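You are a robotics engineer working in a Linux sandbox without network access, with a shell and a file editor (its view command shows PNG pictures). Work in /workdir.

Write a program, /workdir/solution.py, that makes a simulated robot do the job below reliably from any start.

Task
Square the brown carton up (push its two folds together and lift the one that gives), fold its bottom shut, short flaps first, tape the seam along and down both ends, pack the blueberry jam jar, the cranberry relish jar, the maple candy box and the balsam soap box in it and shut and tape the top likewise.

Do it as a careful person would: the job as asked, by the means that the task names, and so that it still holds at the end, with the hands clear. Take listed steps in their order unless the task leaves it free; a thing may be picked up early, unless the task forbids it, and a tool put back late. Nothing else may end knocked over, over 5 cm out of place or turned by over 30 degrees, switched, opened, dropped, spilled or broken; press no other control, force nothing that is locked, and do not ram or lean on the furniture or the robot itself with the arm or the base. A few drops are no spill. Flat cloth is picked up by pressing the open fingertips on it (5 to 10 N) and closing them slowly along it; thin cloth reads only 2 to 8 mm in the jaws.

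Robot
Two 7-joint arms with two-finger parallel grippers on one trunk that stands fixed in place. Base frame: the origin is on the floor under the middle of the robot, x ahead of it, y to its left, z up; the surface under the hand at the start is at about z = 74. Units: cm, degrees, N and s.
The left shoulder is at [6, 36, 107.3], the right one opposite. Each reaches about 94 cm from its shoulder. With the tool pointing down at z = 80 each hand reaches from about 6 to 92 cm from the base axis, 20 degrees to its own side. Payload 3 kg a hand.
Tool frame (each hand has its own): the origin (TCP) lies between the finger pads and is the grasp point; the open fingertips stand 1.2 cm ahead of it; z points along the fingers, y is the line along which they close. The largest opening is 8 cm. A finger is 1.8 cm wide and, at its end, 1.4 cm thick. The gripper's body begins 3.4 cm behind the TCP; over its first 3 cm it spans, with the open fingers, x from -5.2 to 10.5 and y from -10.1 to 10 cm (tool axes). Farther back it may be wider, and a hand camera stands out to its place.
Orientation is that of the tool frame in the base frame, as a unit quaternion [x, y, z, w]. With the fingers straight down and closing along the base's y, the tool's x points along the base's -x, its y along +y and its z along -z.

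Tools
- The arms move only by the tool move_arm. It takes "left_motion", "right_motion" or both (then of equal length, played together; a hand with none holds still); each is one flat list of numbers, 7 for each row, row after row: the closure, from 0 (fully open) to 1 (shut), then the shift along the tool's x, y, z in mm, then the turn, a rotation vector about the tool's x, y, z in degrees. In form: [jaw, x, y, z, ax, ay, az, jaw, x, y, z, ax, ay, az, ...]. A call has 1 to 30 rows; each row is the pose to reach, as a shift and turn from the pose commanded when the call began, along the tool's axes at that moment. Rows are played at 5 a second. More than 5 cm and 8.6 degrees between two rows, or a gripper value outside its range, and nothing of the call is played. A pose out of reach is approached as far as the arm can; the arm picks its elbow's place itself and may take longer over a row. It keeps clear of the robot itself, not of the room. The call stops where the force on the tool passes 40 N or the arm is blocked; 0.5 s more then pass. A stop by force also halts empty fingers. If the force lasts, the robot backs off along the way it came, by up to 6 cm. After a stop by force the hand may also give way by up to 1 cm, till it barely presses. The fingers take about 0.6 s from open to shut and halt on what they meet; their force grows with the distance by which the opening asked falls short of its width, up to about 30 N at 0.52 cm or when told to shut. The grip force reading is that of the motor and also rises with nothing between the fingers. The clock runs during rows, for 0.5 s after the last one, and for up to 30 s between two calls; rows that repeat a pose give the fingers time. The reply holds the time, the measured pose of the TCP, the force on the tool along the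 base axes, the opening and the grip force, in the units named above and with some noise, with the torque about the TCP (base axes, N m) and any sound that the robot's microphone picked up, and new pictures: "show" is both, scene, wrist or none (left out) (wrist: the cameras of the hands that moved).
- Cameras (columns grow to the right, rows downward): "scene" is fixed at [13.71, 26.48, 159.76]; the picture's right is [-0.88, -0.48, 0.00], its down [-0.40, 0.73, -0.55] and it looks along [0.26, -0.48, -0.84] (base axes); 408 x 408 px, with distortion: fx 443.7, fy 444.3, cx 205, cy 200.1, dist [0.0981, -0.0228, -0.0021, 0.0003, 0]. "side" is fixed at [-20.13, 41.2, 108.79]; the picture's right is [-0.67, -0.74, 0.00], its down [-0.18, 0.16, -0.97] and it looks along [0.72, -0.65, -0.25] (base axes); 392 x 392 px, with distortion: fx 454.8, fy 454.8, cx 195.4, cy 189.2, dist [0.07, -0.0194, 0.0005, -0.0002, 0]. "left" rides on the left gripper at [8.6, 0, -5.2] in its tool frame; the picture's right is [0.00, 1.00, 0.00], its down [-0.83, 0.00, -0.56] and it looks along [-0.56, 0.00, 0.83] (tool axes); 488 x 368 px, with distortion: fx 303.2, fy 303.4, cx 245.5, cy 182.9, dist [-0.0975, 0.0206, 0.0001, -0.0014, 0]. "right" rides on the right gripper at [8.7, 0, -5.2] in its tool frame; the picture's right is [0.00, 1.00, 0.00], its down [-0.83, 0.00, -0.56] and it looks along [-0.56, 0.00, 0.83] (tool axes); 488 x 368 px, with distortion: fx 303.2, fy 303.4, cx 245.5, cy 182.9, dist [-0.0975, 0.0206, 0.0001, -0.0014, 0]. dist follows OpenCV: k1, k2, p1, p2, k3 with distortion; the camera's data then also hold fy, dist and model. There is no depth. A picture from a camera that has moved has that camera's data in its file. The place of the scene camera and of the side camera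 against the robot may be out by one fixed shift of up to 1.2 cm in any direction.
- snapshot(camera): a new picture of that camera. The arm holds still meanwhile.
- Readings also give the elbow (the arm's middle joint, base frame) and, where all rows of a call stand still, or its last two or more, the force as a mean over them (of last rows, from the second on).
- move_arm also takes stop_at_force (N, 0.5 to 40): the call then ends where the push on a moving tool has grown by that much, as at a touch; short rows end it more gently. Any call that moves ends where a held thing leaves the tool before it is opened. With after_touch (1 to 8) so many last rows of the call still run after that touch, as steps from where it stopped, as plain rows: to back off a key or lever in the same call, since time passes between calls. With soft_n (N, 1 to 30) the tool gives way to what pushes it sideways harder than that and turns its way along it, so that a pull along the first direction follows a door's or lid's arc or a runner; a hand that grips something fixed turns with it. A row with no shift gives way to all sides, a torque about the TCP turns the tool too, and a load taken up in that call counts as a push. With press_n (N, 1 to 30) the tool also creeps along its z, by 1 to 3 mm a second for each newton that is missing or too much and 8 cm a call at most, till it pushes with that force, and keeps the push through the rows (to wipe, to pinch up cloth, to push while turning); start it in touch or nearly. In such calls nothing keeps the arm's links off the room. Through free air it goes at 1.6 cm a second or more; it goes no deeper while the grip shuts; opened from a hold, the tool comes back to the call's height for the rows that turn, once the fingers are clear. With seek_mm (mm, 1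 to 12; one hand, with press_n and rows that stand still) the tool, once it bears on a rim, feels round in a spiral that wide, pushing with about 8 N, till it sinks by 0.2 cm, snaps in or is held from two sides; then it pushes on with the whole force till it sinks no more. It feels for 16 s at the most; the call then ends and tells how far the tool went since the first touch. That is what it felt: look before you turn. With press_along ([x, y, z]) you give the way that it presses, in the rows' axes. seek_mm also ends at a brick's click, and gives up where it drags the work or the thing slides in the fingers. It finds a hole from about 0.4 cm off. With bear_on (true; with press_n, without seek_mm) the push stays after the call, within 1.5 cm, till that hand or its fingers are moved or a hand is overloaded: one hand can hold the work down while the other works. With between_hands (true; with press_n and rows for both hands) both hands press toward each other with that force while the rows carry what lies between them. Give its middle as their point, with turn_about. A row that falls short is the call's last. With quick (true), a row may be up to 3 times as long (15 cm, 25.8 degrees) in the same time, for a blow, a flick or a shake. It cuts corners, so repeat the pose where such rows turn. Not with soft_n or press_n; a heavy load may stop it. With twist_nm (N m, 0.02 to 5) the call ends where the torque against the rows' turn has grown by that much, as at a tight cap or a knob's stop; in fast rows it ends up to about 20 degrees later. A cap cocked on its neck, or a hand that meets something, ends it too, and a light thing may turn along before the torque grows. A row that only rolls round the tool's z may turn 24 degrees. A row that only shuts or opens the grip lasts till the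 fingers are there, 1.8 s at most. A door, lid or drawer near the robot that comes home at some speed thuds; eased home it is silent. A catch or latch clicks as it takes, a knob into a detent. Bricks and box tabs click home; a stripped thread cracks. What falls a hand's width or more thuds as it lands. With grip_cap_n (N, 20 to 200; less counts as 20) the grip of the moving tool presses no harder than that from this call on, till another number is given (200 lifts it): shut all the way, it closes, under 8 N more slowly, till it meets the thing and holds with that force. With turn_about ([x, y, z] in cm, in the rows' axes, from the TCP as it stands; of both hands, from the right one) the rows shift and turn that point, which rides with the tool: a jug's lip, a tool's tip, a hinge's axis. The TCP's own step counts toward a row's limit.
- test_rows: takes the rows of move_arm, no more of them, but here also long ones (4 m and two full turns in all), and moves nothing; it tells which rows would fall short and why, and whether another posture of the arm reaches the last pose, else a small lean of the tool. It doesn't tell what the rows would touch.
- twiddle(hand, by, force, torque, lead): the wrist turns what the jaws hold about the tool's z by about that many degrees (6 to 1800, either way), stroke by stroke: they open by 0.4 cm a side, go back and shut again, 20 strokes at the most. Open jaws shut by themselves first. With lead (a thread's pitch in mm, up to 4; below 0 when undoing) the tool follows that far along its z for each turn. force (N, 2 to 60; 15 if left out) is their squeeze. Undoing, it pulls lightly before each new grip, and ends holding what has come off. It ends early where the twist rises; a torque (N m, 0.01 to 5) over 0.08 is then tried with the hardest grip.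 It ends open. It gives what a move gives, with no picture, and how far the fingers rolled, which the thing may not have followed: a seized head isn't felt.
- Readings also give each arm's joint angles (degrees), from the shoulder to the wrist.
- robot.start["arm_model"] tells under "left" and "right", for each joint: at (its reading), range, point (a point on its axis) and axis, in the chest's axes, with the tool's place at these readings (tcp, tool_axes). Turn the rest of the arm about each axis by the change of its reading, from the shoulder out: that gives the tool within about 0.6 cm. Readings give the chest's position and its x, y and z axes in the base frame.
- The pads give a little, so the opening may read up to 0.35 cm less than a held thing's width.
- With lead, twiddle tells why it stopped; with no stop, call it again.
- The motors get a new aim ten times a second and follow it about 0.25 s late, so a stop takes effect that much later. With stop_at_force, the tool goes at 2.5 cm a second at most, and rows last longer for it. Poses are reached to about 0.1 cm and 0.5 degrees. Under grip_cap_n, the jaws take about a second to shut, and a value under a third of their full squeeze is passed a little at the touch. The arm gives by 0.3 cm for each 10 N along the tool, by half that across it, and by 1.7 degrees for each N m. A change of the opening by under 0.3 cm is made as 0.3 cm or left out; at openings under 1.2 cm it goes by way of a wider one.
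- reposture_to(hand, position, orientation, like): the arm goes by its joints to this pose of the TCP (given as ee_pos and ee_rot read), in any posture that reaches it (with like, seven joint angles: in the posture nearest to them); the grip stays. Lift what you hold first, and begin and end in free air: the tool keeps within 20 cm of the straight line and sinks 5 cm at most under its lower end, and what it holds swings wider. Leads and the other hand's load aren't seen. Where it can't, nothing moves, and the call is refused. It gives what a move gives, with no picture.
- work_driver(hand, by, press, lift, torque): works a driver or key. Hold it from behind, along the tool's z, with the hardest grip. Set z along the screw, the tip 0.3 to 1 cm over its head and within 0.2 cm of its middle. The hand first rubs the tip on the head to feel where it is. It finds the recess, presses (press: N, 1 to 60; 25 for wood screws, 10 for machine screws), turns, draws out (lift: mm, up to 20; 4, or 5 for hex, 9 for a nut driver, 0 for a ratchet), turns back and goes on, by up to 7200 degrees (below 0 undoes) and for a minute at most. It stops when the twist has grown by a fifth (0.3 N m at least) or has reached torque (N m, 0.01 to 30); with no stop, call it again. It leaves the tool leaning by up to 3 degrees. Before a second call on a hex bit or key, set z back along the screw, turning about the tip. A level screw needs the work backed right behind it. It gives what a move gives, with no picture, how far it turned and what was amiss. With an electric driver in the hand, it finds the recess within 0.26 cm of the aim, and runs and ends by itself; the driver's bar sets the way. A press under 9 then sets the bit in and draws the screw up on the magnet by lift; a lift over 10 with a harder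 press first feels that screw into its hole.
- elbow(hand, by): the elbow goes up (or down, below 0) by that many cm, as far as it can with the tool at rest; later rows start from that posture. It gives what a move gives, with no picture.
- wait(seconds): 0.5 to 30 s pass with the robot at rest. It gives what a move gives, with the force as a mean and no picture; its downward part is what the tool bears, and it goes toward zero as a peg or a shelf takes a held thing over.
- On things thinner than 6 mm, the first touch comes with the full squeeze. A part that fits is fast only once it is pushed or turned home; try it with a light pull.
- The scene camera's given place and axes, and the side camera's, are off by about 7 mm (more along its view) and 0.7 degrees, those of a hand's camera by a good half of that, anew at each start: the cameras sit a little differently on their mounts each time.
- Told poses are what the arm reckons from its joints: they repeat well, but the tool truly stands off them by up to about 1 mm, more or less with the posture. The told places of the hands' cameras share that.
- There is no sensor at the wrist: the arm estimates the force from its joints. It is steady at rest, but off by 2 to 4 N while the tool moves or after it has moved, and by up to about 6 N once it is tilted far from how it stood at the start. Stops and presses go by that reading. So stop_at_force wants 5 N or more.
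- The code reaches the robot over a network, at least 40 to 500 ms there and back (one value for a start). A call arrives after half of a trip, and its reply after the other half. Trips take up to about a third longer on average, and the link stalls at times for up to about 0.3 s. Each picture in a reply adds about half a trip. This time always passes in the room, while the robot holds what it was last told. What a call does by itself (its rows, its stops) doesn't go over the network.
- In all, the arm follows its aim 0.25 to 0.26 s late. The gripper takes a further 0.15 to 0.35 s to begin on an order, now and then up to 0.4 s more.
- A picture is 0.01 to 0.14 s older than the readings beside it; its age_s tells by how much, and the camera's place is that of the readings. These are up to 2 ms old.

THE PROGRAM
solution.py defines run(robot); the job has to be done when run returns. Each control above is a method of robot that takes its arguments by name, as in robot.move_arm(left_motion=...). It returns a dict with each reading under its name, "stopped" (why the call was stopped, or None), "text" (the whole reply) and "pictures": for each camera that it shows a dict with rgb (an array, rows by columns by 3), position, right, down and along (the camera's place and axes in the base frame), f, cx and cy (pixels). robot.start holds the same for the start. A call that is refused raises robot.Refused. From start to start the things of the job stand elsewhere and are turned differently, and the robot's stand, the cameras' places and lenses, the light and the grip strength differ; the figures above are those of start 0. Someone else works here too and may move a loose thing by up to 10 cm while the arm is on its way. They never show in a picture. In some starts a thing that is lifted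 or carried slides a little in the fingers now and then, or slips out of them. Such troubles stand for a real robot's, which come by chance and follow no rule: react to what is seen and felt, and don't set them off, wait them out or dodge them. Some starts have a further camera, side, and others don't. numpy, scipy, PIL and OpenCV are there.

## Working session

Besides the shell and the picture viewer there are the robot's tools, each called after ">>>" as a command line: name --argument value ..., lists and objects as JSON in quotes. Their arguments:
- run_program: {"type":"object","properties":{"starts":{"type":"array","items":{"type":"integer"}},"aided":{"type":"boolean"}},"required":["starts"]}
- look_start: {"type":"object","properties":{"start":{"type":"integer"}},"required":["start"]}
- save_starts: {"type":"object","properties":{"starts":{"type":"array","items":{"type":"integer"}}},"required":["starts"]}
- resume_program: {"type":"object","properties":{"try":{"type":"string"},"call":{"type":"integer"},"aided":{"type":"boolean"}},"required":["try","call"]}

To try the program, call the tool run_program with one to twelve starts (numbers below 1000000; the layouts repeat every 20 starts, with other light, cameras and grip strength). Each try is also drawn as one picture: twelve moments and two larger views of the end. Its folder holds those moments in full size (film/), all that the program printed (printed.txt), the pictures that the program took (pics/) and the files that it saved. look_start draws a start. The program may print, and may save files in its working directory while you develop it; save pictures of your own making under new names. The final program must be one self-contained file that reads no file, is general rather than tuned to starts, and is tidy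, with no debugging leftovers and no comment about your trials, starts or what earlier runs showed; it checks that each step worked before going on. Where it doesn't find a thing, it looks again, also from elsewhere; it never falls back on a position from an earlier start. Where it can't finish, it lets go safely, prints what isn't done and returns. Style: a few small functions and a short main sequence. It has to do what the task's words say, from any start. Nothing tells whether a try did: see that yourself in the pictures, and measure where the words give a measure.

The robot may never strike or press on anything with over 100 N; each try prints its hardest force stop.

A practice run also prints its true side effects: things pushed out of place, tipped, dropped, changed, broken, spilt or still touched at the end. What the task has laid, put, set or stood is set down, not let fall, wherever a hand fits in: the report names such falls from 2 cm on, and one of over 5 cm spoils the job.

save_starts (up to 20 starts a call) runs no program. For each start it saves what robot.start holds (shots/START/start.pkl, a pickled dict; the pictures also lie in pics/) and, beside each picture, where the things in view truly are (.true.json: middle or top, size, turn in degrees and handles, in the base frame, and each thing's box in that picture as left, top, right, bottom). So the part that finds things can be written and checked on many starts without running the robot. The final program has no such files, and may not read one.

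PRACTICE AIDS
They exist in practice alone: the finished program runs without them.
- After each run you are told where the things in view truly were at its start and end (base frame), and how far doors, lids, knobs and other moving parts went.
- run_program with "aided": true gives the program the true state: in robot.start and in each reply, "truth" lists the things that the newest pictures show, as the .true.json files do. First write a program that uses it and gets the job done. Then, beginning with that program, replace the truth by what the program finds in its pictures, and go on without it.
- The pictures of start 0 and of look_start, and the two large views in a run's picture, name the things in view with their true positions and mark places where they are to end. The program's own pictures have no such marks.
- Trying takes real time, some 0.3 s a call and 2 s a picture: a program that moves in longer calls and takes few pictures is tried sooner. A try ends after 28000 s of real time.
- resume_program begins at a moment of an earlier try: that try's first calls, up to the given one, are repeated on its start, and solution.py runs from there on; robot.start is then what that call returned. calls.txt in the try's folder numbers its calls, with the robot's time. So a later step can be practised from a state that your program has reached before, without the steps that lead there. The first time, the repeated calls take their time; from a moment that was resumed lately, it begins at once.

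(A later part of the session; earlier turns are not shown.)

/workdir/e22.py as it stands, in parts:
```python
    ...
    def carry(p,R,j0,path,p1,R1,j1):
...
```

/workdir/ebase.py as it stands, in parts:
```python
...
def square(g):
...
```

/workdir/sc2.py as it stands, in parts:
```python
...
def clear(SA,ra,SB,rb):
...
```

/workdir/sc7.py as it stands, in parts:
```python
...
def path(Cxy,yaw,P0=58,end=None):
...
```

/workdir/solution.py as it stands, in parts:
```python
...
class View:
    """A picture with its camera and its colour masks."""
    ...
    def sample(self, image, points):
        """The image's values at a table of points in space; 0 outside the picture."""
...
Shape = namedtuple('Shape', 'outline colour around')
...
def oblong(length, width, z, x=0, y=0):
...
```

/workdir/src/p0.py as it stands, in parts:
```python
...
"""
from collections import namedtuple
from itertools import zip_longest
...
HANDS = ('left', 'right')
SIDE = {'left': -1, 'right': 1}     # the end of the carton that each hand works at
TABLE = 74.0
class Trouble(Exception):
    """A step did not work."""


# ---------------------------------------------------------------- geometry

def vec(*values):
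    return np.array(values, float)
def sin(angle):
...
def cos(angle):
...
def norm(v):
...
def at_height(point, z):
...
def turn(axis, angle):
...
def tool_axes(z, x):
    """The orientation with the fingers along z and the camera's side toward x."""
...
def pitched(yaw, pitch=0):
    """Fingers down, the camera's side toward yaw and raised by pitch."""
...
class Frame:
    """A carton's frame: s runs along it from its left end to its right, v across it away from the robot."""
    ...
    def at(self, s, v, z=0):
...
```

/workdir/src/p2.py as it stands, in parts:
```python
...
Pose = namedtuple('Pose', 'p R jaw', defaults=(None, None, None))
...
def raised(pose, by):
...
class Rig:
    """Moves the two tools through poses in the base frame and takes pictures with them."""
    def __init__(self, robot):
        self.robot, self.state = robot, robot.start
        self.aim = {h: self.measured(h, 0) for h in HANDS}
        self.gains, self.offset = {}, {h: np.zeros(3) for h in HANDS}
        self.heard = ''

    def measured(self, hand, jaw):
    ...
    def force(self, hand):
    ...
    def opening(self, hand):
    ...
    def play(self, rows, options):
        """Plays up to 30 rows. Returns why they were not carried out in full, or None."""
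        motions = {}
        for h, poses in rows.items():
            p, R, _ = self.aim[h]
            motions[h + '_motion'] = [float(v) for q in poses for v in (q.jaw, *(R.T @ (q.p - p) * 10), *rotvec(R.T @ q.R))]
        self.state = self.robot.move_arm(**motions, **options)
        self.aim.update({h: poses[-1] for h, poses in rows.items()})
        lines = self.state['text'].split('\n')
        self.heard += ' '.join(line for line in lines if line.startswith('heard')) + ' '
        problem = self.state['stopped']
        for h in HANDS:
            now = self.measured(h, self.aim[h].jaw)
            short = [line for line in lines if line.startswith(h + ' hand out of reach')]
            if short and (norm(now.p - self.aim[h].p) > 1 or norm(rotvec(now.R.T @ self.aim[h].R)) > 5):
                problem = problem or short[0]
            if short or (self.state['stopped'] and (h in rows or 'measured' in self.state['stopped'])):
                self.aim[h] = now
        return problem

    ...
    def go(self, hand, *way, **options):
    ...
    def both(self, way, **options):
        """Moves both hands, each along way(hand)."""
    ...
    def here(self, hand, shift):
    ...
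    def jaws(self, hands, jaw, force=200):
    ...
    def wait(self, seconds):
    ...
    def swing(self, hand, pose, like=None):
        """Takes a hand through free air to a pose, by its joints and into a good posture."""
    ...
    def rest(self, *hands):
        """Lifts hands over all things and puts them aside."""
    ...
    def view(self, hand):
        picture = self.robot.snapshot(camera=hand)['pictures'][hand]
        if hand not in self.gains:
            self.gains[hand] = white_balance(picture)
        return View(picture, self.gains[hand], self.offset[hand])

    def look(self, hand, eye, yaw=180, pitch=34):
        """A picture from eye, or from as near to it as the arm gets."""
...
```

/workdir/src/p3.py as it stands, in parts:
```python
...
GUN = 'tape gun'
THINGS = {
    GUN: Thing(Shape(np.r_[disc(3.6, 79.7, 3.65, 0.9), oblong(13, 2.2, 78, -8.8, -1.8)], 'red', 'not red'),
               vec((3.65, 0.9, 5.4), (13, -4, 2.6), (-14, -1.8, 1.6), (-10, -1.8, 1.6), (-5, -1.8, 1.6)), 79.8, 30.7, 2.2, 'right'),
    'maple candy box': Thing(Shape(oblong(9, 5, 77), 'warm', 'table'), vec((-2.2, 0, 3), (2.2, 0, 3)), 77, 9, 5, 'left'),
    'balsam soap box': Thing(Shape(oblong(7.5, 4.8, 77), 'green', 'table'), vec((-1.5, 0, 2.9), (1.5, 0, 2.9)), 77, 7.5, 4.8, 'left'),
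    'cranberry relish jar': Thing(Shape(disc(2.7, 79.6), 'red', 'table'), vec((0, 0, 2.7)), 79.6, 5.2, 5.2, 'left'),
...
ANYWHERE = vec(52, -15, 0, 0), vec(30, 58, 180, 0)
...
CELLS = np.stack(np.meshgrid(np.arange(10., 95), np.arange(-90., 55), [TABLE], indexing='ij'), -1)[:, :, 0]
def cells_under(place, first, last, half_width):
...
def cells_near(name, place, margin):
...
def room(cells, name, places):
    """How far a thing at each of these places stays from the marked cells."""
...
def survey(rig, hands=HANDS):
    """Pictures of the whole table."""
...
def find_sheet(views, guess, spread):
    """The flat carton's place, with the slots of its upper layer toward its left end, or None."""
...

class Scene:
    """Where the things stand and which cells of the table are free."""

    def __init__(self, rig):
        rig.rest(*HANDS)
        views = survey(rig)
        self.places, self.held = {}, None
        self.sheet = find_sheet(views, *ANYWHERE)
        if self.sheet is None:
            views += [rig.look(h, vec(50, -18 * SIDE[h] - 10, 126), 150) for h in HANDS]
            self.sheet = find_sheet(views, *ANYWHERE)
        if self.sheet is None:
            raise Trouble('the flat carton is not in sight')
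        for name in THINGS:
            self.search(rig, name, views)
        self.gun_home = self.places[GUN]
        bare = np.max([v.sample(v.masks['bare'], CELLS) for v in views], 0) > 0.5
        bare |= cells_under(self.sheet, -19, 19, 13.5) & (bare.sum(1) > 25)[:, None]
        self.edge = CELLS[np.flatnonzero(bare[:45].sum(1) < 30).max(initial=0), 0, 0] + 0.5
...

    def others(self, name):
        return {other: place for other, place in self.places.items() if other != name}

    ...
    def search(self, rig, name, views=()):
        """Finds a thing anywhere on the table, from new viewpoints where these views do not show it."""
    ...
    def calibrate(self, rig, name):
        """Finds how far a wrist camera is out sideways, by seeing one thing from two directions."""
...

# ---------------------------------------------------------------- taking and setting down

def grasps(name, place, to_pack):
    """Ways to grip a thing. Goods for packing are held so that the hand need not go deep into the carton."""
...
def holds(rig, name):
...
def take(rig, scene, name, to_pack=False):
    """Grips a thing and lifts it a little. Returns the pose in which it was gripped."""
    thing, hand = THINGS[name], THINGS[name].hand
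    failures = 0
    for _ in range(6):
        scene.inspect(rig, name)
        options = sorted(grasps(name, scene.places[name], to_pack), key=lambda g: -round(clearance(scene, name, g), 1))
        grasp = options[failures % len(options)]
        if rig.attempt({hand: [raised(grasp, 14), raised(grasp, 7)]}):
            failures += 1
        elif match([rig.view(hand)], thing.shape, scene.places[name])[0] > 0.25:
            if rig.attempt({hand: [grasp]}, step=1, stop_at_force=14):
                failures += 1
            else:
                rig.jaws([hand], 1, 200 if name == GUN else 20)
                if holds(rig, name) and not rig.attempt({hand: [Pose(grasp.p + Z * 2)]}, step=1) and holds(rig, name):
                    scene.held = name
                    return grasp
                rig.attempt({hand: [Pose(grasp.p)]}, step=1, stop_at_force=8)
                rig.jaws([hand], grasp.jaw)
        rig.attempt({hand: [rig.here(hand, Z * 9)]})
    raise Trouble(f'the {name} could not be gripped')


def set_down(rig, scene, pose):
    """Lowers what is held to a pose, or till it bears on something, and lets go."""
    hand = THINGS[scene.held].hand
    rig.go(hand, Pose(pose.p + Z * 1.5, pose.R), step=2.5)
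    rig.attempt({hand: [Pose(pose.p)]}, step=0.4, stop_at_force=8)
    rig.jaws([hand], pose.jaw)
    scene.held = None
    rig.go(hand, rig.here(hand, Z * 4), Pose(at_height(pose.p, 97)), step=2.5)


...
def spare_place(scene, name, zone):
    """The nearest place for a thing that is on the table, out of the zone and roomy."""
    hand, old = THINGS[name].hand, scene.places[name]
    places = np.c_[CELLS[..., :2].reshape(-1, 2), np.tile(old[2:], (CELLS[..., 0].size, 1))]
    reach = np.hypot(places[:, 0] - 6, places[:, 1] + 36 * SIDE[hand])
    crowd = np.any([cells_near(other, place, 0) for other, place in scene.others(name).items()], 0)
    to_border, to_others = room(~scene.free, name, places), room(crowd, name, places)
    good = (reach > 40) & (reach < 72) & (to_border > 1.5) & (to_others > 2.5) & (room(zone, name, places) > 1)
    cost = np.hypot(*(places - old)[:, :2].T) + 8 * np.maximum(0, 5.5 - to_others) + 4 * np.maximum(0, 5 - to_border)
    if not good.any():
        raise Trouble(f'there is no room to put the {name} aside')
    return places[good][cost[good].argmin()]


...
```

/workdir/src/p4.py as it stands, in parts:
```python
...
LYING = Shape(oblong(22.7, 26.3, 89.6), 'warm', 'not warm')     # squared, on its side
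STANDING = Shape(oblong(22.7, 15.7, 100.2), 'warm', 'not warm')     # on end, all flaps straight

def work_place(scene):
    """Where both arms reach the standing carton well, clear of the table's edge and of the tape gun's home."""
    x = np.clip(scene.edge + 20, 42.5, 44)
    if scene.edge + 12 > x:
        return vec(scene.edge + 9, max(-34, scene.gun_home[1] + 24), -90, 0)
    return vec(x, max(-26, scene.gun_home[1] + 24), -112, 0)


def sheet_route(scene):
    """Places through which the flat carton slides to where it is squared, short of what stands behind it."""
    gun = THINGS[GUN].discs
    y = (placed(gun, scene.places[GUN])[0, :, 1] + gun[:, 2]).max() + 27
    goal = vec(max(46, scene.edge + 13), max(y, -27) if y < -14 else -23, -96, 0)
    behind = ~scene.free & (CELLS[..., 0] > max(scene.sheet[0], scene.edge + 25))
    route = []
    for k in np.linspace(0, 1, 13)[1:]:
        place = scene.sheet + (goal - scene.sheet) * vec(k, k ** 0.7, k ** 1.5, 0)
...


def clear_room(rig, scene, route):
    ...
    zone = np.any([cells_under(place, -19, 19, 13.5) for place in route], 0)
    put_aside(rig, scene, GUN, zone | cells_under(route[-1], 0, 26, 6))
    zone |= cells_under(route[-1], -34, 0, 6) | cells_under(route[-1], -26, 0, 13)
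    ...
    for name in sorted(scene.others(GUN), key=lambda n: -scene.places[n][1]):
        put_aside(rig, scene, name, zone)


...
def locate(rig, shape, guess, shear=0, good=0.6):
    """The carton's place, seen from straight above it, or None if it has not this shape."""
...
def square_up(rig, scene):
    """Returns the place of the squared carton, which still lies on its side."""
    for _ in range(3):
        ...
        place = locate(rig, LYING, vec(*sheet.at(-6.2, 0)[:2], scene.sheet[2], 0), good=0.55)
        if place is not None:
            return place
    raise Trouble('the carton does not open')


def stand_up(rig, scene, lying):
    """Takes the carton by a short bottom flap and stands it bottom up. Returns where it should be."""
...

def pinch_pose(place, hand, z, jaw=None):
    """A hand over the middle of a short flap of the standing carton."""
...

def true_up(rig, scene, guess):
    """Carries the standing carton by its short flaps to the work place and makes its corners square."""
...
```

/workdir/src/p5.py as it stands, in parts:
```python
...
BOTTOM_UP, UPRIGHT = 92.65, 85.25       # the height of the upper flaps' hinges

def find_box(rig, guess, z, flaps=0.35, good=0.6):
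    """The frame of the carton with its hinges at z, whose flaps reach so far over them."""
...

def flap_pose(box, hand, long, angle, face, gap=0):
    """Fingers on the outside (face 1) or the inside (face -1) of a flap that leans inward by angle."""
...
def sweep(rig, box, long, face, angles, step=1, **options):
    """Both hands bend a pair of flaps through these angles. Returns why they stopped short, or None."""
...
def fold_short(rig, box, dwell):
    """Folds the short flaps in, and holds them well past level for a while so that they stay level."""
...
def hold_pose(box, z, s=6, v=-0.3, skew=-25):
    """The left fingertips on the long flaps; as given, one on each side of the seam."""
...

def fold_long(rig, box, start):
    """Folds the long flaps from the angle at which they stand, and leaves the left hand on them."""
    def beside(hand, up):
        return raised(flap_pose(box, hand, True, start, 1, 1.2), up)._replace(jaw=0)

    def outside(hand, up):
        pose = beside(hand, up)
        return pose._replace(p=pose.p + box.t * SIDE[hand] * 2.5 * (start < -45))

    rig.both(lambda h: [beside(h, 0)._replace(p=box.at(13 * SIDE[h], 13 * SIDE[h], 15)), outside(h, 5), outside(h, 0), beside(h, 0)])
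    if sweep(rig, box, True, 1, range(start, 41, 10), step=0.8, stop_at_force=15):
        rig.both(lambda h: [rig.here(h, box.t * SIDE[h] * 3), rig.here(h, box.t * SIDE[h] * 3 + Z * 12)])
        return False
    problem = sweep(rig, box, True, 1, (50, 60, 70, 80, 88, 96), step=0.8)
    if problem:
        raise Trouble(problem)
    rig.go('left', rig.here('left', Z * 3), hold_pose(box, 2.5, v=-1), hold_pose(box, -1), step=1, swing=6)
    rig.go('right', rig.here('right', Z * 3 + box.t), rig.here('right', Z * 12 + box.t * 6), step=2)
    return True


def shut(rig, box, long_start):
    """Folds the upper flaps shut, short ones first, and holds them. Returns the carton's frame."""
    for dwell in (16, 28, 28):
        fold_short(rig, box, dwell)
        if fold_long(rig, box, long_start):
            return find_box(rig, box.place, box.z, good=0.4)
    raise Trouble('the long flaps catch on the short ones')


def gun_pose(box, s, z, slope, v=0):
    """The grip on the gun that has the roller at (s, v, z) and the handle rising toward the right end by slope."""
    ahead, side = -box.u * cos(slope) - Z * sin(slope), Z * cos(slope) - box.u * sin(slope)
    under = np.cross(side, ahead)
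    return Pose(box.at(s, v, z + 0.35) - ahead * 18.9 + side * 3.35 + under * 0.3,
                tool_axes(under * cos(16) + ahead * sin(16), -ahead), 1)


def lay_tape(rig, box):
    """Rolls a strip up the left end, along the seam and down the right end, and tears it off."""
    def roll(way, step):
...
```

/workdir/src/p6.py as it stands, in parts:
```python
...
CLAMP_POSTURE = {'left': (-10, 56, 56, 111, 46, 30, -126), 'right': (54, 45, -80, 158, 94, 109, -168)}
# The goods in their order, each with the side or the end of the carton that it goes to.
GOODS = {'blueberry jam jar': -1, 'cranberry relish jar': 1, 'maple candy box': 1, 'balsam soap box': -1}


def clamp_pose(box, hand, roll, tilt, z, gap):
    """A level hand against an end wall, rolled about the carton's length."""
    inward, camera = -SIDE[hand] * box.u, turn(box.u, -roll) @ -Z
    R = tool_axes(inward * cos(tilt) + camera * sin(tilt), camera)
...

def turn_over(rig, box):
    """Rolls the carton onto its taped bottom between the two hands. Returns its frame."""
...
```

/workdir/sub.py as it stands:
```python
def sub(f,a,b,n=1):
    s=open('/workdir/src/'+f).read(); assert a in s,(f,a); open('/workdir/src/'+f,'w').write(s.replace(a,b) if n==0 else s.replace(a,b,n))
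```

```bash
cd /workdir && cp -r src tmp/src_047 && python3 - <<'EOF'
from sub import sub
sub('p0.py','''    """A step did not work."""
''','''    """A step did not work."""


class Slip(Trouble):
    """What was carried has left the fingers."""
''')
sub('p2.py',"        self.heard = ''\n","        self.seen = None\n")
sub('p2.py',"        self.heard += ' '.join(line for line in lines if line.startswith('heard')) + ' '\n","")
sub('p2.py',"        return View(picture, self.gains[hand], self.offset[hand])","        self.seen = View(picture, self.gains[hand], self.offset[hand])\n        return self.seen")
s=open('src/p3.py').read()
a=s.index('class Scene:'); b=s.index('    def others(self')
s=s[:a]+'''class Scene:
    """What is known of the table and the things on it."""

    def __init__(self):
        self.places = {}            # of the gun and the goods
        self.carton = self.work = None      # the carton's place, and where it is folded and taped
        self.edge = self.free = None        # the table's near edge and its bare cells
        self.held = self.grasp = None       # what is carried, and the pose in which it was gripped
        self.gun_home = None        # where the gun belongs, while it is elsewhere

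'''+s[b:]
a=s.index('\n\n# ---------------------------------------------------------------- taking and setting down')
s=s[:a]+'''

def look_round(rig, scene):
    """Finds the things, maps the table and chooses the work place."""
    rig.rest(*HANDS)
    views = survey(rig)
    scene.carton = find_sheet(views, *ANYWHERE)
    if scene.carton is None:
        views += [rig.look(h, vec(50, -18 * SIDE[h] - 10, 126), 150) for h in HANDS]
        scene.carton = find_sheet(views, *ANYWHERE)
    if scene.carton is None:
        raise Trouble('the flat carton is not in sight')
    for name in THINGS:
        scene.search(rig, name, views)
    bare = np.max([v.sample(v.masks['bare'], CELLS) for v in views], 0) > 0.5
    bare |= cells_under(scene.carton, -19, 19, 13.5) & (bare.sum(1) > 25)[:, None]
    scene.edge = CELLS[np.flatnonzero(bare[:45].sum(1) < 30).max(initial=0), 0, 0] + 0.5
    for name, place in scene.places.items():
        bare |= cells_near(name, place, 2.5)
    scene.free = ndimage.binary_closing(bare, iterations=2) & (CELLS[..., 0] > scene.edge)
    scene.calibrate(rig, GUN)
    scene.calibrate(rig, min(scene.others(GUN), key=lambda name: norm(scene.places[name][:2] - (45, 15))))
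    scene.work = work_place(scene.edge, scene.places[GUN])


def work_place(edge, gun):
    """Where both arms reach the standing carton well, clear of the table's edge and of the tape gun."""
    if edge > 32:
        return vec(edge + 9, max(-34, gun[1] + 24), -90, 0)
    return vec(np.clip(edge + 20, 42.5, 44), max(-26, gun[1] + 24), -112, 0)
'''+s[a:]
s=s.replace('''                    scene.held = name
                    return grasp
''','''                    scene.held, scene.grasp = name, grasp
                    if name == GUN and scene.gun_home is None:
                        scene.gun_home = scene.places[GUN]
                    return
''').replace('"""Grips a thing and lifts it a little. Returns the pose in which it was gripped."""','"""Grips a thing and lifts it a little."""')
a=s.index('def set_down(')
s=s[:a]+'''def carry(rig, scene, *way, step=2.5, swing=6, **options):
    """Carries what is held along a way, and makes sure that it is still there."""
    name, hand = scene.held, THINGS[scene.held].hand
    problem = rig.attempt({hand: [pose._replace(jaw=1) for pose in way]}, step, swing, **options)
    if problem:
        rig.wait(1)
    if not holds(rig, name):
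        scene.held = None
        rig.jaws([hand], scene.grasp.jaw)
        rig.rest(hand)
        raise Slip(f'the {name} slipped out of the fingers')
    if problem and 'stop_at_force' not in options:
        raise Trouble(problem)


def again(step, *arguments):
    """Does a step that carries something, and begins it anew where the thing slips out."""
    for _ in range(3):
        try:
            return step(*arguments)
        except Slip as why:
            print(f'{why}; it is taken up again')
    return step(*arguments)


def set_down(rig, scene, pose):
    """Lowers what is held to a pose, or till it bears on something, and lets go."""
    hand = THINGS[scene.held].hand
    carry(rig, scene, raised(pose, 2))
    carry(rig, scene, pose, step=0.4, stop_at_force=8)
    rig.jaws([hand], pose.jaw)
    scene.held = None
    rig.go(hand, rig.here(hand, Z * 4), Pose(at_height(pose.p, 97)), step=2.5)


def lay_down(rig, scene, place, height):
    """Carries what is held at some height to a place on the table and sets it down there."""
    name, grasp, old = scene.held, scene.grasp, scene.places[scene.held]
    spin = turn(Z, place[2] - old[2])
    goal = Pose(at_height(place, 0) + spin @ (grasp.p - at_height(old, 0)), spin @ grasp.R, grasp.jaw)
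    carry(rig, scene, raised(goal, height))
    set_down(rig, scene, goal)
    scene.places[name] = place
    if place is scene.gun_home:
        scene.gun_home = None


def spare_place(scene, name, zone, wish):
    """A place for a thing out of the zone: the one wished for, or else the nearest roomy one on the table."""
    if room(zone, name, wish)[0] > 0:
        return wish
    places = np.c_[CELLS[..., :2].reshape(-1, 2), np.tile(wish[2:], (CELLS[..., 0].size, 1))]
    reach = np.hypot(places[:, 0] - 6, places[:, 1] + 36 * SIDE[THINGS[name].hand])
    crowd = np.any([zone & False] + [cells_near(other, place, 0) for other, place in scene.others(name).items()], 0)
    to_border, to_others = room(~scene.free, name, places), room(crowd, name, places)
    good = (reach > 40) & (reach < 72) & (to_border > 1.5) & (to_others > 2.5) & (room(zone, name, places) > 1)
    cost = np.hypot(*(places - wish)[:, :2].T) + 8 * np.maximum(0, 5.5 - to_others) + 4 * np.maximum(0, 5 - to_border)
    if not good.any():
        raise Trouble(f'there is no room to put the {name} aside')
    return places[good][cost[good].argmin()]


def put_aside(rig, scene, name, zone):
    if room(zone, name, scene.places[name])[0] <= 0:
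        take(rig, scene, name)
        carry(rig, scene, raised(scene.grasp, 7.5))
        lay_down(rig, scene, spare_place(scene, name, zone, scene.places[name]), 7.5)
'''
s=s.replace("np.any([zone & False] + [cells_near","np.any([cells_near")
open('src/p3.py','w').write(s)

s=open('src/p4.py').read()
a=s.index('def work_place'); b=s.index('def sheet_route')
s=s[:a]+s[b:]
s=s.replace('scene.sheet','scene.carton').replace('work_place(scene)','scene.work')
s=s.replace("    put_aside(rig, scene, GUN,","    again(put_aside, rig, scene, GUN,").replace("        put_aside(rig, scene, name, zone)","        again(put_aside, rig, scene, name, zone)")
s=s.replace('''    """Returns the place of the squared carton, which still lies on its side."""''','''    """Opens the flat carton into a tube, which lies on its side."""''')
s=s.replace('''        if place is not None:
            return place
    raise Trouble('the carton does not open')''','''        if place is not None:
            scene.carton = place
            return
    raise Trouble('the carton does not open')''')
a=s.index('def stand_up'); b=s.index('def pinch_pose')
s=s[:a]+'''def tip_up(rig, box, end):
    """Takes the lying carton by a short bottom flap and tips it up to stand at end."""
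    middle = box.at(-0.3, 0, 7.85)
    grip = Pose(box.at(-11.5, -11.8, 12.3), pitched(box.place[2] + 90, 60), 0.65)
    before = grip._replace(p=grip.p - grip.R[:, 2] * 5)

    def tipped(angle, lift):
        spin = turn(box.u, -angle)
        centre = at_height(middle[:2] + (end - middle[:2]) * angle / 90, TABLE + 7.85 * cos(angle) + 13.2 * sin(angle) + lift)
        return Pose(centre + spin @ (grip.p - middle), spin @ grip.R)

    rig.rest('right')
    rig.swing('left', raised(before, 10), (25, 17, 54, 135, -88, 72, -45))
    rig.go('left', before)
    rig.go('left', grip, step=1)
    rig.jaws(['left'], 1)
    if rig.opening('left') > 0.15:
        rig.attempt({'left': [tipped(angle, 0.4) for angle in range(0, 91, 10)] + [tipped(90, 0)]}, step=1.5, swing=5)
    rig.jaws(['left'], 0.7)
    if rig.aim['left'].p[2] < 96:
        rig.go('left', rig.here('left', -rig.aim['left'].R[:, 2] * 5))
    rig.rest('left')


def stand_up(rig, scene):
    """Stands the carton bottom up."""
    for _ in range(3):
        lying = scene.carton
        end = vec(max(scene.work[0], scene.edge + 12), lying[1])
        tip_up(rig, Frame(lying, TABLE), end)
        scene.carton = locate(rig, STANDING, vec(*end, lying[2] + 8, -16), shear=25)
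        if scene.carton is not None:
            return
        scene.carton = locate(rig, LYING, lying, good=0.55)
        if scene.carton is None:
            break
    raise Trouble('the carton does not stand on end')


'''+s[b:]
a=s.index('def true_up')
s=s[:a]+'''def true_up(rig, scene):
    """Carries the standing carton by its short flaps to the work place and makes its corners square."""
    goal = scene.work
    for _ in range(4):
        place = scene.carton
        rig.both(lambda h: [pinch_pose(place, h, 109, 0.55), pinch_pose(place, h, 103)])
        if not rig.attempt({h: [pinch_pose(place, h, 98.3)] for h in HANDS}, step=1, stop_at_force=12):
            rig.jaws(HANDS, 1)
            beyond = goal - vec(0, 0, 0, np.clip(place[3] * 0.5 + np.sign(place[3]) * 5, -14, 14))
            way = [place + (beyond - place) * k for k in np.linspace(0, 1, 6)] + [beyond, goal]
            rig.attempt({h: [pinch_pose(p, h, 98.8) for p in way] + [pinch_pose(goal, h, 98.3)] for h in HANDS}, step=1.5, swing=5)
            rig.jaws(HANDS, 0.55)
        between = (rig.aim['left'].p + rig.aim['right'].p) / 2
        rig.both(lambda h: [rig.here(h, Z * 6)])
        rig.rest('left')
        scene.carton = locate(rig, STANDING, vec(*between[:2], goal[2], 0), shear=25)
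        if scene.carton is None:
            break
        if (abs(scene.carton - goal) < vec(1.5, 2, 5, 3)).all():
            return
    raise Trouble('the carton does not stand square')
'''
open('src/p4.py','w').write(s)

s=open('src/p5.py').read()
a=s.index('def find_box'); b=s.index('def flap_pose')
s=s[:a]+'''def outline(z):
    return Shape(oblong(22.7, 15.7, z), 'warm', 'not warm')


def find_box(rig, scene, z, shape=None, good=0.6):
    """Looks where the carton stands, shut or of the shape given. Returns its frame at the hinges' height z."""
    place = locate(rig, shape or outline(z + 0.35), scene.carton * vec(1, 1, 1, 0), good=good)
    if place is None:
        raise Trouble('the carton is not as it should be')
    scene.carton = place
    return Frame(place, z)


'''+s[b:]
a=s.index('def fold_long')
s=s[:a]+'''def fold_long(rig, box, start):
    """Folds the long flaps from the angle start and leaves the left hand on them. Fails if they catch."""
    def beside(hand, out, up):
        pose = flap_pose(box, hand, True, start, 1, 1.2)
        return pose._replace(p=pose.p + box.t * SIDE[hand] * out * (start < 0) + Z * up)

    rig.both(lambda h: [beside(h, 0, 0)._replace(p=box.at(13 * SIDE[h], 13 * SIDE[h], 15)),
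                        beside(h, 2.5, 5), beside(h, 2.5, 0), beside(h, 0, 0)])
    if sweep(rig, box, True, 1, range(start, 41, 10), step=0.8, stop_at_force=15) or sweep(rig, box, True, 1, (50, 60, 70, 80, 88, 96)):
        rig.both(lambda h: [rig.here(h, box.t * SIDE[h] * 2 + Z), rig.here(h, box.t * SIDE[h] * 4 + Z * 8)])
        rig.rest(*HANDS)
        return False
    rig.go('left', rig.here('left', Z * 3), hold_pose(box, 2.5, v=-1), hold_pose(box, -1.25), step=1, swing=6)
    rig.go('right', rig.here('right', Z * 3 + box.t), rig.here('right', Z * 12 + box.t * 6), step=2)
    if rig.force('left')[2] < 6:
        raise Trouble('the left hand finds no flaps under it')
    return True


def gun_pose(box, s, z, slope, v=0):
    """The grip on the gun that has the roller at (s, v, z) and the handle rising toward the right end by slope."""
    ahead, side = -box.u * cos(slope) - Z * sin(slope), Z * cos(slope) - box.u * sin(slope)
    under = np.cross(side, ahead)
    return Pose(box.at(s, v, z + 0.35) - ahead * 18.9 + side * 3.35 + under * 0.3,
                tool_axes(under * cos(16) + ahead * sin(16), -ahead), 1)


def lay_tape(rig, scene, z):
    """Rolls a strip up the left end, along the seam and down the right end, and tears it off."""
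    def roll(way, step):
        carry(rig, scene, *[gun_pose(box, *point) for point in way], step=step, swing=6 if step > 2 else 4)

    box = find_box(rig, scene, z, good=0.4)
    take(rig, scene, GUN)
    carry(rig, scene, raised(scene.grasp, 26))
    roll([(24, 3, 70, 8), (8, 4, 90, 7), (-6, 4, 90, 7), (-16, 3, 100)], 2.5)
    roll([(-15, -5.1, 115), (-13, -5.1, 115)], 1.5)
    roll([(-11.7, -5.1, 115)] * 3, 0.4)
    roll([(-11.8, -4.1, 112), (-11.8, -2.2, 100), (-11.8, -0.6, 90)], 0.6)
    roll([(-11.85, 0, 80), (-11.6, 0.6, 74), (-11.1, 1.1, 70), (-10.8, 1.5, 70), (-10.6, 1.5, 70), (-10.3, 0.95, 70), (-9, 0.95, 76)], 0.45)
    rig.go('left', hold_pose(box, 2), hold_pose(box, 2, 2, -5.8, 0), hold_pose(box, -1.25, 2, -5.8, 0), step=1.5)
    roll([(0.4, 0.95, 72), (10.9, 0.92, 68)], 0.8)
    roll([(11.4, 1, 68), (12.3, 0.9, 68), (12.9, 0.4, 68), (12.9, -0.3, 66), (11.5, -0.8, 62), (11.4, -0.8, 32)], 0.75)
    roll([(10.6, -0.6, 28), (10, -0.4, 25), (10, -4.5, 25)], 0.5)
    roll([(15, -4.5, 25), (20, -4, 35)], 0.8)
    roll([(24, 3, 70, 8)], 2.1)


def taped(rig, box):
    """Whether tape, which is more saturated than card, lies along the seam and down both ends."""
    for end, yaw, pitch in ((0, 270, 34), (-1, 180, 15), (1, 250, 34)):
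        view = rig.look('right', box.at(24 * end, 0, 26), box.place[2] + yaw, pitch)
        track = [(11.35 * end, z) for z in (-1, -1.7, -2.4, -3)] if end else [(s, 0.35) for s in range(-10, 11, 2)]
        sat = view.sample(view.sat, np.array([[box.at(s, v, z) for v in (-4.5, -0.8, 0.8, 4.5)] for s, z in track]))
        DEV('contrast', sat[:, 1:3].min(1) - sat[:, ::3].mean(1))
        if (sat[:, 1:3].min(1) - sat[:, ::3].mean(1) < 0.1).sum() > 1:
            return False
    return True


def return_gun(rig, scene, zone):
    """Lays the gun where it belongs, or aside while that place is in the zone."""
    if scene.held is None:
        take(rig, scene, GUN)
        carry(rig, scene, raised(scene.grasp, 26))
    lay_down(rig, scene, spare_place(scene, GUN, zone, scene.gun_home), 26)


def seal(rig, scene, z, long_start, zone):
    """Folds the upper flaps shut, short ones first, and tapes them."""
    box = Frame(scene.carton, z)
    for dwell in (17, 28, 28):
        fold_short(rig, box, dwell)
        if fold_long(rig, box, long_start):
            break
    else:
        raise Trouble('the long flaps catch on the short ones')
    for attempt in range(3):
        if attempt and not fold_long(rig, box, 0):
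            break
        again(lay_tape, rig, scene, z)
        rig.go('left', rig.here('left', Z * 5), rig.here('left', Z * 13 - box.u * 12), step=2)
        again(return_gun, rig, scene, zone)
        rig.rest(*HANDS)
        box = find_box(rig, scene, z)
        if taped(rig, box):
            return
    raise Trouble('the tape does not lie along the seam and down both ends')


def seal_bottom(rig, scene):
    seal(rig, scene, BOTTOM_UP, 0, cells_under(scene.carton, -19, 19, 15) | cells_under(scene.carton, 0, 27, 4))
'''
open('src/p5.py','w').write(s)

s=open('src/p6.py').read()
a=s.index('def turn_over')
s=s[:a]+'''def turn_over(rig, scene):
    """Rolls the carton onto its taped bottom between the two hands."""
    def follow(way, **options):
        rig.both(lambda h: [clamp_pose(box, h, *point) for point in way], **options)

    def clamped():
        return (rig.force('right') - rig.force('left')) @ box.u > 10

    for _ in range(3):
        box = find_box(rig, scene, BOTTOM_UP)
        rig.rest(*HANDS)
        for h in HANDS:
            rig.swing(h, clamp_pose(box, h, 0, 25, 100, 7), CLAMP_POSTURE[h])
        follow([(0, 25, 100, 7), (0, 9, 84.8, 2)], step=2)
        follow([(0, 9, 84.8, -0.6)] * 2, step=0.5)
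        if clamped():
            break
        follow([(0, 9, 84.8, 2), (0, 25, 100, 7)])
        rig.rest(*HANDS)
    else:
        raise Trouble('the hands get no hold on the carton')
    follow([(0, 6, 91, -0.6)], step=1)
    follow([(roll, 6 - roll / 15, 91, -0.6) for roll in range(10, 181, 10)], swing=6)
    follow([(180, -9, 83.2, -0.6)], step=1)
    if not clamped():
        raise Trouble('the carton has left the hands')
    follow([(180, -9, 82, -0.6), (180, -9, 82, 0.6), (180, -9, 83, 2.5)], step=0.5)
    follow([(180, -25, 100, 7)], step=2.5)
    rig.rest(*HANDS)
    find_box(rig, scene, UPRIGHT, outline(UPRIGHT + 7.5))


def bend_out(rig, box, long):
    """Bends a pair of top flaps out and far down, so that they spring back to about level."""
    def inside(hand, up):
        return raised(flap_pose(box, hand, long, 0, -1, 1.2), up)

    rig.both(lambda h: [inside(h, 0)._replace(p=box.at(15 * SIDE[h], 9 * SIDE[h] * long, 14))])
    rig.both(lambda h: [Pose(box.at(2 * SIDE[h], 7 * SIDE[h], 11))] * long + [inside(h, 3.5), inside(h, 0)])
    if not sweep(rig, box, long, -1, range(0, -161, -10)):
        sweep(rig, box, long, -1, range(-160, -69, 10), step=1.5)
    rig.both(lambda h: [rig.here(h, Z * 10)])


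def open_top(rig, scene):
    """Spreads the four top flaps, so that a hand can dip into the carton."""
    for _ in range(3):
        box = Frame(scene.carton, UPRIGHT)
        bend_out(rig, box, False)
        bend_out(rig, box, True)
        rig.rest(*HANDS)
        box = find_box(rig, scene, UPRIGHT, SPREAD, good=0.3)
        flaps = np.array([[box.at(s * 16.5 + k * v, v * 13 - abs(k * s), 0.5) for k in (-3, 0, 3)] for s, v in ((1, 0), (-1, 0), (0, 1), (0, -1))])
        if rig.seen.sample(rig.seen.masks['warm'], flaps).mean(1).min() > 0.5:
            return
    raise Trouble('the top flaps do not stay open')


def packed_pose(box, name):
    """Where the hand lets go of one of the goods: the jars stand in the middle, the boxes lie at the ends."""
    side = GOODS[name]
    if 'jar' in name:
        return Pose(box.at(0, 3.3 * side, -5.2), pitched(box.place[2] + 90 * side, 18), 0.15)
    return Pose(box.at(5.7 * side, 2.3, -3.95), turn(box.t, -15 * side) @ pitched(box.place[2] - 90), 0.28)


def put_in(rig, scene, name):
    take(rig, scene, name, to_pack=True)
    grasp, goal = scene.grasp, packed_pose(Frame(scene.carton, UPRIGHT), name)
    between = Pose(at_height((grasp.p + goal.p) / 2, 95), pitched(80, 18))
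    carry(rig, scene, Pose(at_height(grasp.p, 95)), between, Pose(at_height(goal.p, 95), goal.R))
    set_down(rig, scene, goal)
    del scene.places[name]
    rig.go('left', raised(between, 4))


def pack(rig, scene):
    for name in GOODS:
        rig.rest('right')
        again(put_in, rig, scene, name)
        rig.rest('left')
        find_box(rig, scene, UPRIGHT, SPREAD, good=0.3)


def seal_top(rig, scene):
    """Brings the short flaps back up from under them, then folds and tapes the top like the bottom."""
    def under(hand, out, up):
        pose = flap_pose(box, hand, False, -90, 1, 0.5)
        return pose._replace(p=pose.p + box.u * SIDE[hand] * out + Z * up)

    box = Frame(scene.carton, UPRIGHT)
    rig.rest(*HANDS)
    rig.both(lambda h: [under(h, 3, 12), under(h, 3, 0), under(h, 0, 0)])
    if sweep(rig, box, False, 1, range(-90, 41, 10)) or sweep(rig, box, False, 1, range(40, -21, -10), step=1.5):
        raise Trouble('the short top flaps do not come up')
    rig.both(lambda h: [rig.here(h, Z * 6)])
    seal(rig, scene, UPRIGHT, -90, CELLS[..., 0] < scene.edge - 9)
    rig.rest(*HANDS)
'''
s=s.replace('''

def clamp_pose''','''FLAPS = np.r_[oblong(37.2, 14.8, UPRIGHT + 0.6), oblong(22, 30.2, UPRIGHT + 0.6)]
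SPREAD = Shape(FLAPS[(abs(FLAPS[:, :2]) > (12, 8.5)).any(1)], 'warm', 'not warm')      # the top flaps level


def clamp_pose''',1).replace("}\nFLAPS","}\nFLAPS")
s=s.replace("'balsam soap box': -1}\nFLAPS","'balsam soap box': -1}\nFLAPS")
open('src/p6.py','w').write(s)
EOF
cat > src/p7.py <<'EOF'


# ---------------------------------------------------------------- the job

STEPS = {'find the things': look_round,
         'square the carton up': square_up,
         'stand it bottom up': stand_up,
         'make its corners square': true_up,
         'shut and tape its bottom': seal_bottom,
         'turn it over': turn_over,
         'open its top': open_top,
         'pack the goods': pack,
         'shut and tape its top': seal_top}


def let_go(rig, scene):
    """Puts back what is held and takes the hands clear."""
    with suppress(Trouble):
        if scene.held:
            hand = THINGS[scene.held].hand
            carry(rig, scene, Pose(at_height(rig.aim[hand].p, max(rig.aim[hand].p[2] + 8, 103))))
            lay_down(rig, scene, scene.places[scene.held], 26)
    if scene.held:
        rig.attempt({THINGS[scene.held].hand: [rig.here(THINGS[scene.held].hand, -Z * 35)]}, step=0.5, stop_at_force=8)
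    rig.attempt({h: [Pose(jaw=0)] * 4 + [rig.here(h, Z * 12)] for h in HANDS})
    with suppress(Trouble):
        rig.rest(*HANDS)


def run(robot):
    rig, scene = Rig(robot), Scene()
    for number, step in enumerate(STEPS.values()):
        try:
            step(rig, scene)
        except Trouble as why:
            print(f'Stopped: {why}. Not done: {", ".join(list(STEPS)[number:])}.')
            let_go(rig, scene)
            return
    print('The carton is packed and taped at its bottom and top.')
EOF
sed -i 's/^from collections import namedtuple/from collections import namedtuple\nfrom contextlib import suppress/' src/p0.py
sed -n 1,16p src/p6.py
cat > src/dev.py <<'EOF'


# ---- dev hooks
import pickle, base64, zlib, traceback
np.set_printoptions(precision=2, suppress=True, linewidth=200)
TRUTH = {}; CALLS = [0]; RIG = []; LOG = open('log.txt', 'w')
def log(*a): print(*a, file=LOG, flush=True)
class Spy:
    def __init__(s, r): s.r = r; s.start = r.start; s.Refused = r.Refused; s.note(r.start)
    def note(s, x):
        for t in x.get('truth') or []: TRUTH[t['name']] = t
    def __getattr__(s, n):
        def f(**kw):
            x = getattr(s.r, n)(**kw); CALLS[0] += 1; s.note(x)
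            ex = [l for l in x['text'].split('\n') if not l.startswith(('time','left_','right_','chest','left joints','right joints','pictures','stops so far','stopped in','heard: rip'))] if n != 'snapshot' else []
            if x.get('stopped'): ex.append(x['stopped'].split(';')[0])
            if ex: log(f'  !{CALLS[0]} {n} in', [q.name for q in traceback.extract_stack()[:-1] if q.name not in ('g', 'f', 'play', 'attempt', 'move', 'go', 'both', 'again')][-2:], ' / '.join(ex).replace('approached as far as the arm can', '')[:230])
            return x
        return f
def say(tag=''):
    g = RIG[0]; l = g.state
    log(f"#{CALLS[0]} {tag} t={l['time']:.0f}", *[f"| {h[0]} {g.measured(h,0).p.round(1)} F{g.force(h).round(0)} o{l[h+'_opening']:.1f} {[round(v) for v in l[h+'_joint angles']]}" for h in HANDS])
def carton():
    o = [''.join(w[:2] for w in n.replace('brown carton ', '').replace(' flap', '').split()) + f"={t['now']:.0f}" for n, t in TRUTH.items() if 'now' in t and abs(t['now']) > 2.5 and n not in ('brown carton left wall', 'brown carton right wall')]
    t = TRUTH.get('brown carton'); i = TRUTH.get('brown carton inside')
    return ' '.join(sorted(o)) + f" tilt {t and t['tilt']} {i and (i['top'], i['yaw'])}"
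def spy(name, after):
    f = globals()[name]
    def g(*a, **k):
        r = f(*a, **k); after(r, *a); return r
    globals()[name] = g
def truth_of(name):
    t = TRUTH.get('red tape gun' if name == GUN else name); return t and (t['centre'], t['yaw'], t.get('tilt'))
_fit = fit; LAST = [0]
def fit(*a, **k):
    r = _fit(*a, **k); LAST[0] = r[1]; return r
def peek(rig):
    if TRUTH: rig.robot.snapshot(camera='scene')
    return carton()
def DEV(tag, *a): log('   ', tag, *a)
spy('take', lambda r, rig, sc, n, *a: log(f'#{CALLS[0]} took', n, sc.places[n][:3], truth_of(n), 'o', rig.opening(THINGS[n].hand)))
spy('locate', lambda r, *a: log(f'#{CALLS[0]} locate', r, round(float(LAST[0]), 2), carton()))
spy('view_sheet', lambda r, rig, sc: log(f'#{CALLS[0]} sheet', Frame(sc.carton, 0).at(-7.5, 0)[:2], sc.carton[2].round(1), round(float(LAST[0]), 2), truth_of('brown carton')))
spy('fold_short', lambda r, rig, *a: log(f'#{CALLS[0]} short', peek(rig)))
spy('fold_long', lambda r, rig, *a: log(f'#{CALLS[0]} long', r, rig.force('left')))
spy('put_in', lambda r, rig, sc, n: (peek(rig), log(f'#{CALLS[0]} packed', n, truth_of(n))))
def keep(tag, scene):
    rig = RIG[0]; log(f"#{CALLS[0]} KEEP {tag} t={rig.state['time']:.0f}")
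    d = dict(calls=CALLS[0], aim={h: tuple(a) for h, a in rig.aim.items()}, gains=rig.gains, offset=rig.offset, scene=dict(vars(scene), grasp=None), step=tag)
    open(f'keep_{tag}.txt', 'w').write(base64.b64encode(zlib.compress(pickle.dumps(d))).decode())
BLOB = None
def run(robot):
    rig, scene, first = Rig(Spy(robot)), Scene(), 0; RIG.append(rig)
    if BLOB:
        d = pickle.loads(zlib.decompress(base64.b64decode(BLOB))); CALLS[0] = d['calls']; first = d['step'] + 1
        rig.aim = {h: Pose(*a) for h, a in d['aim'].items()}; rig.gains = d['gains']; rig.offset = d['offset']; scene.__dict__.update(d['scene'])
    for number, step in list(enumerate(STEPS.values()))[first:]:
        try:
            step(rig, scene); keep(number, scene)
            if number == 0: log('edge', scene.edge, 'work', scene.work, rig.offset)
        except Trouble as why:
            log('STOP', why, [f'{q.name}:{q.lineno}' for q in traceback.extract_tb(why.__traceback__)]); say('END'); print('STOP', number, str(why)[:150])
            let_go(rig, scene); return
    print('DONE')
EOF
cat > mkd.sh <<'EOF'
#!/bin/bash
# mkd.sh [keep file]: dev build, optionally resuming after a kept step
cd /workdir; cat src/p[0-7].py src/dev.py > solution.py
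[ -n "$1" ] && echo "BLOB = '$(cat $1)'" >> solution.py
cd tmp && python3 -c "import sys; sys.path.insert(0,'..'); import solution" && python3 -m pyflakes ../solution.py 2>/dev/null | grep -v redefin
EOF
chmod +x mkd.sh; ./mkd.sh
```

```text
# ---------------------------------------------------------------- turning the carton over and packing it

CLAMP_POSTURE = {'left': (-10, 56, 56, 111, 46, 30, -126), 'right': (54, 45, -80, 158, 94, 109, -168)}
# The goods in their order, each with the side or the end of the carton that it goes to.
GOODS = {'blueberry jam jar': -1, 'cranberry relish jar': 1, 'maple candy box': 1, 'balsam soap box': -1}
FLAPS = np.r_[oblong(37.2, 14.8, UPRIGHT + 0.6), oblong(22, 30.2, UPRIGHT + 0.6)]
SPREAD = Shape(FLAPS[(abs(FLAPS[:, :2]) > (12, 8.5)).any(1)], 'warm', 'not warm')      # the top flaps level


def clamp_pose(box, hand, roll, tilt, z, gap):
    """A level hand against an end wall, rolled about the carton's length."""
    inward, camera = -SIDE[hand] * box.u, turn(box.u, -roll) @ -Z
    R = tool_axes(inward * cos(tilt) + camera * sin(tilt), camera)
    edge = -0.9 * np.sign(tilt)
    return Pose(at_height(box.place, z) - inward * (11.35 + gap) + camera * edge - R @ vec(edge, 0, 1.2), R, 0.2)
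```

```bash
cd /workdir && python3 - <<'EOF'
from sub import sub
sub('p6.py',"CELLS[..., 0] < scene.edge - 9","cells_under(scene.carton, -11, 11, 8)")
EOF
./mkd.sh
```

```text
(no output)
```

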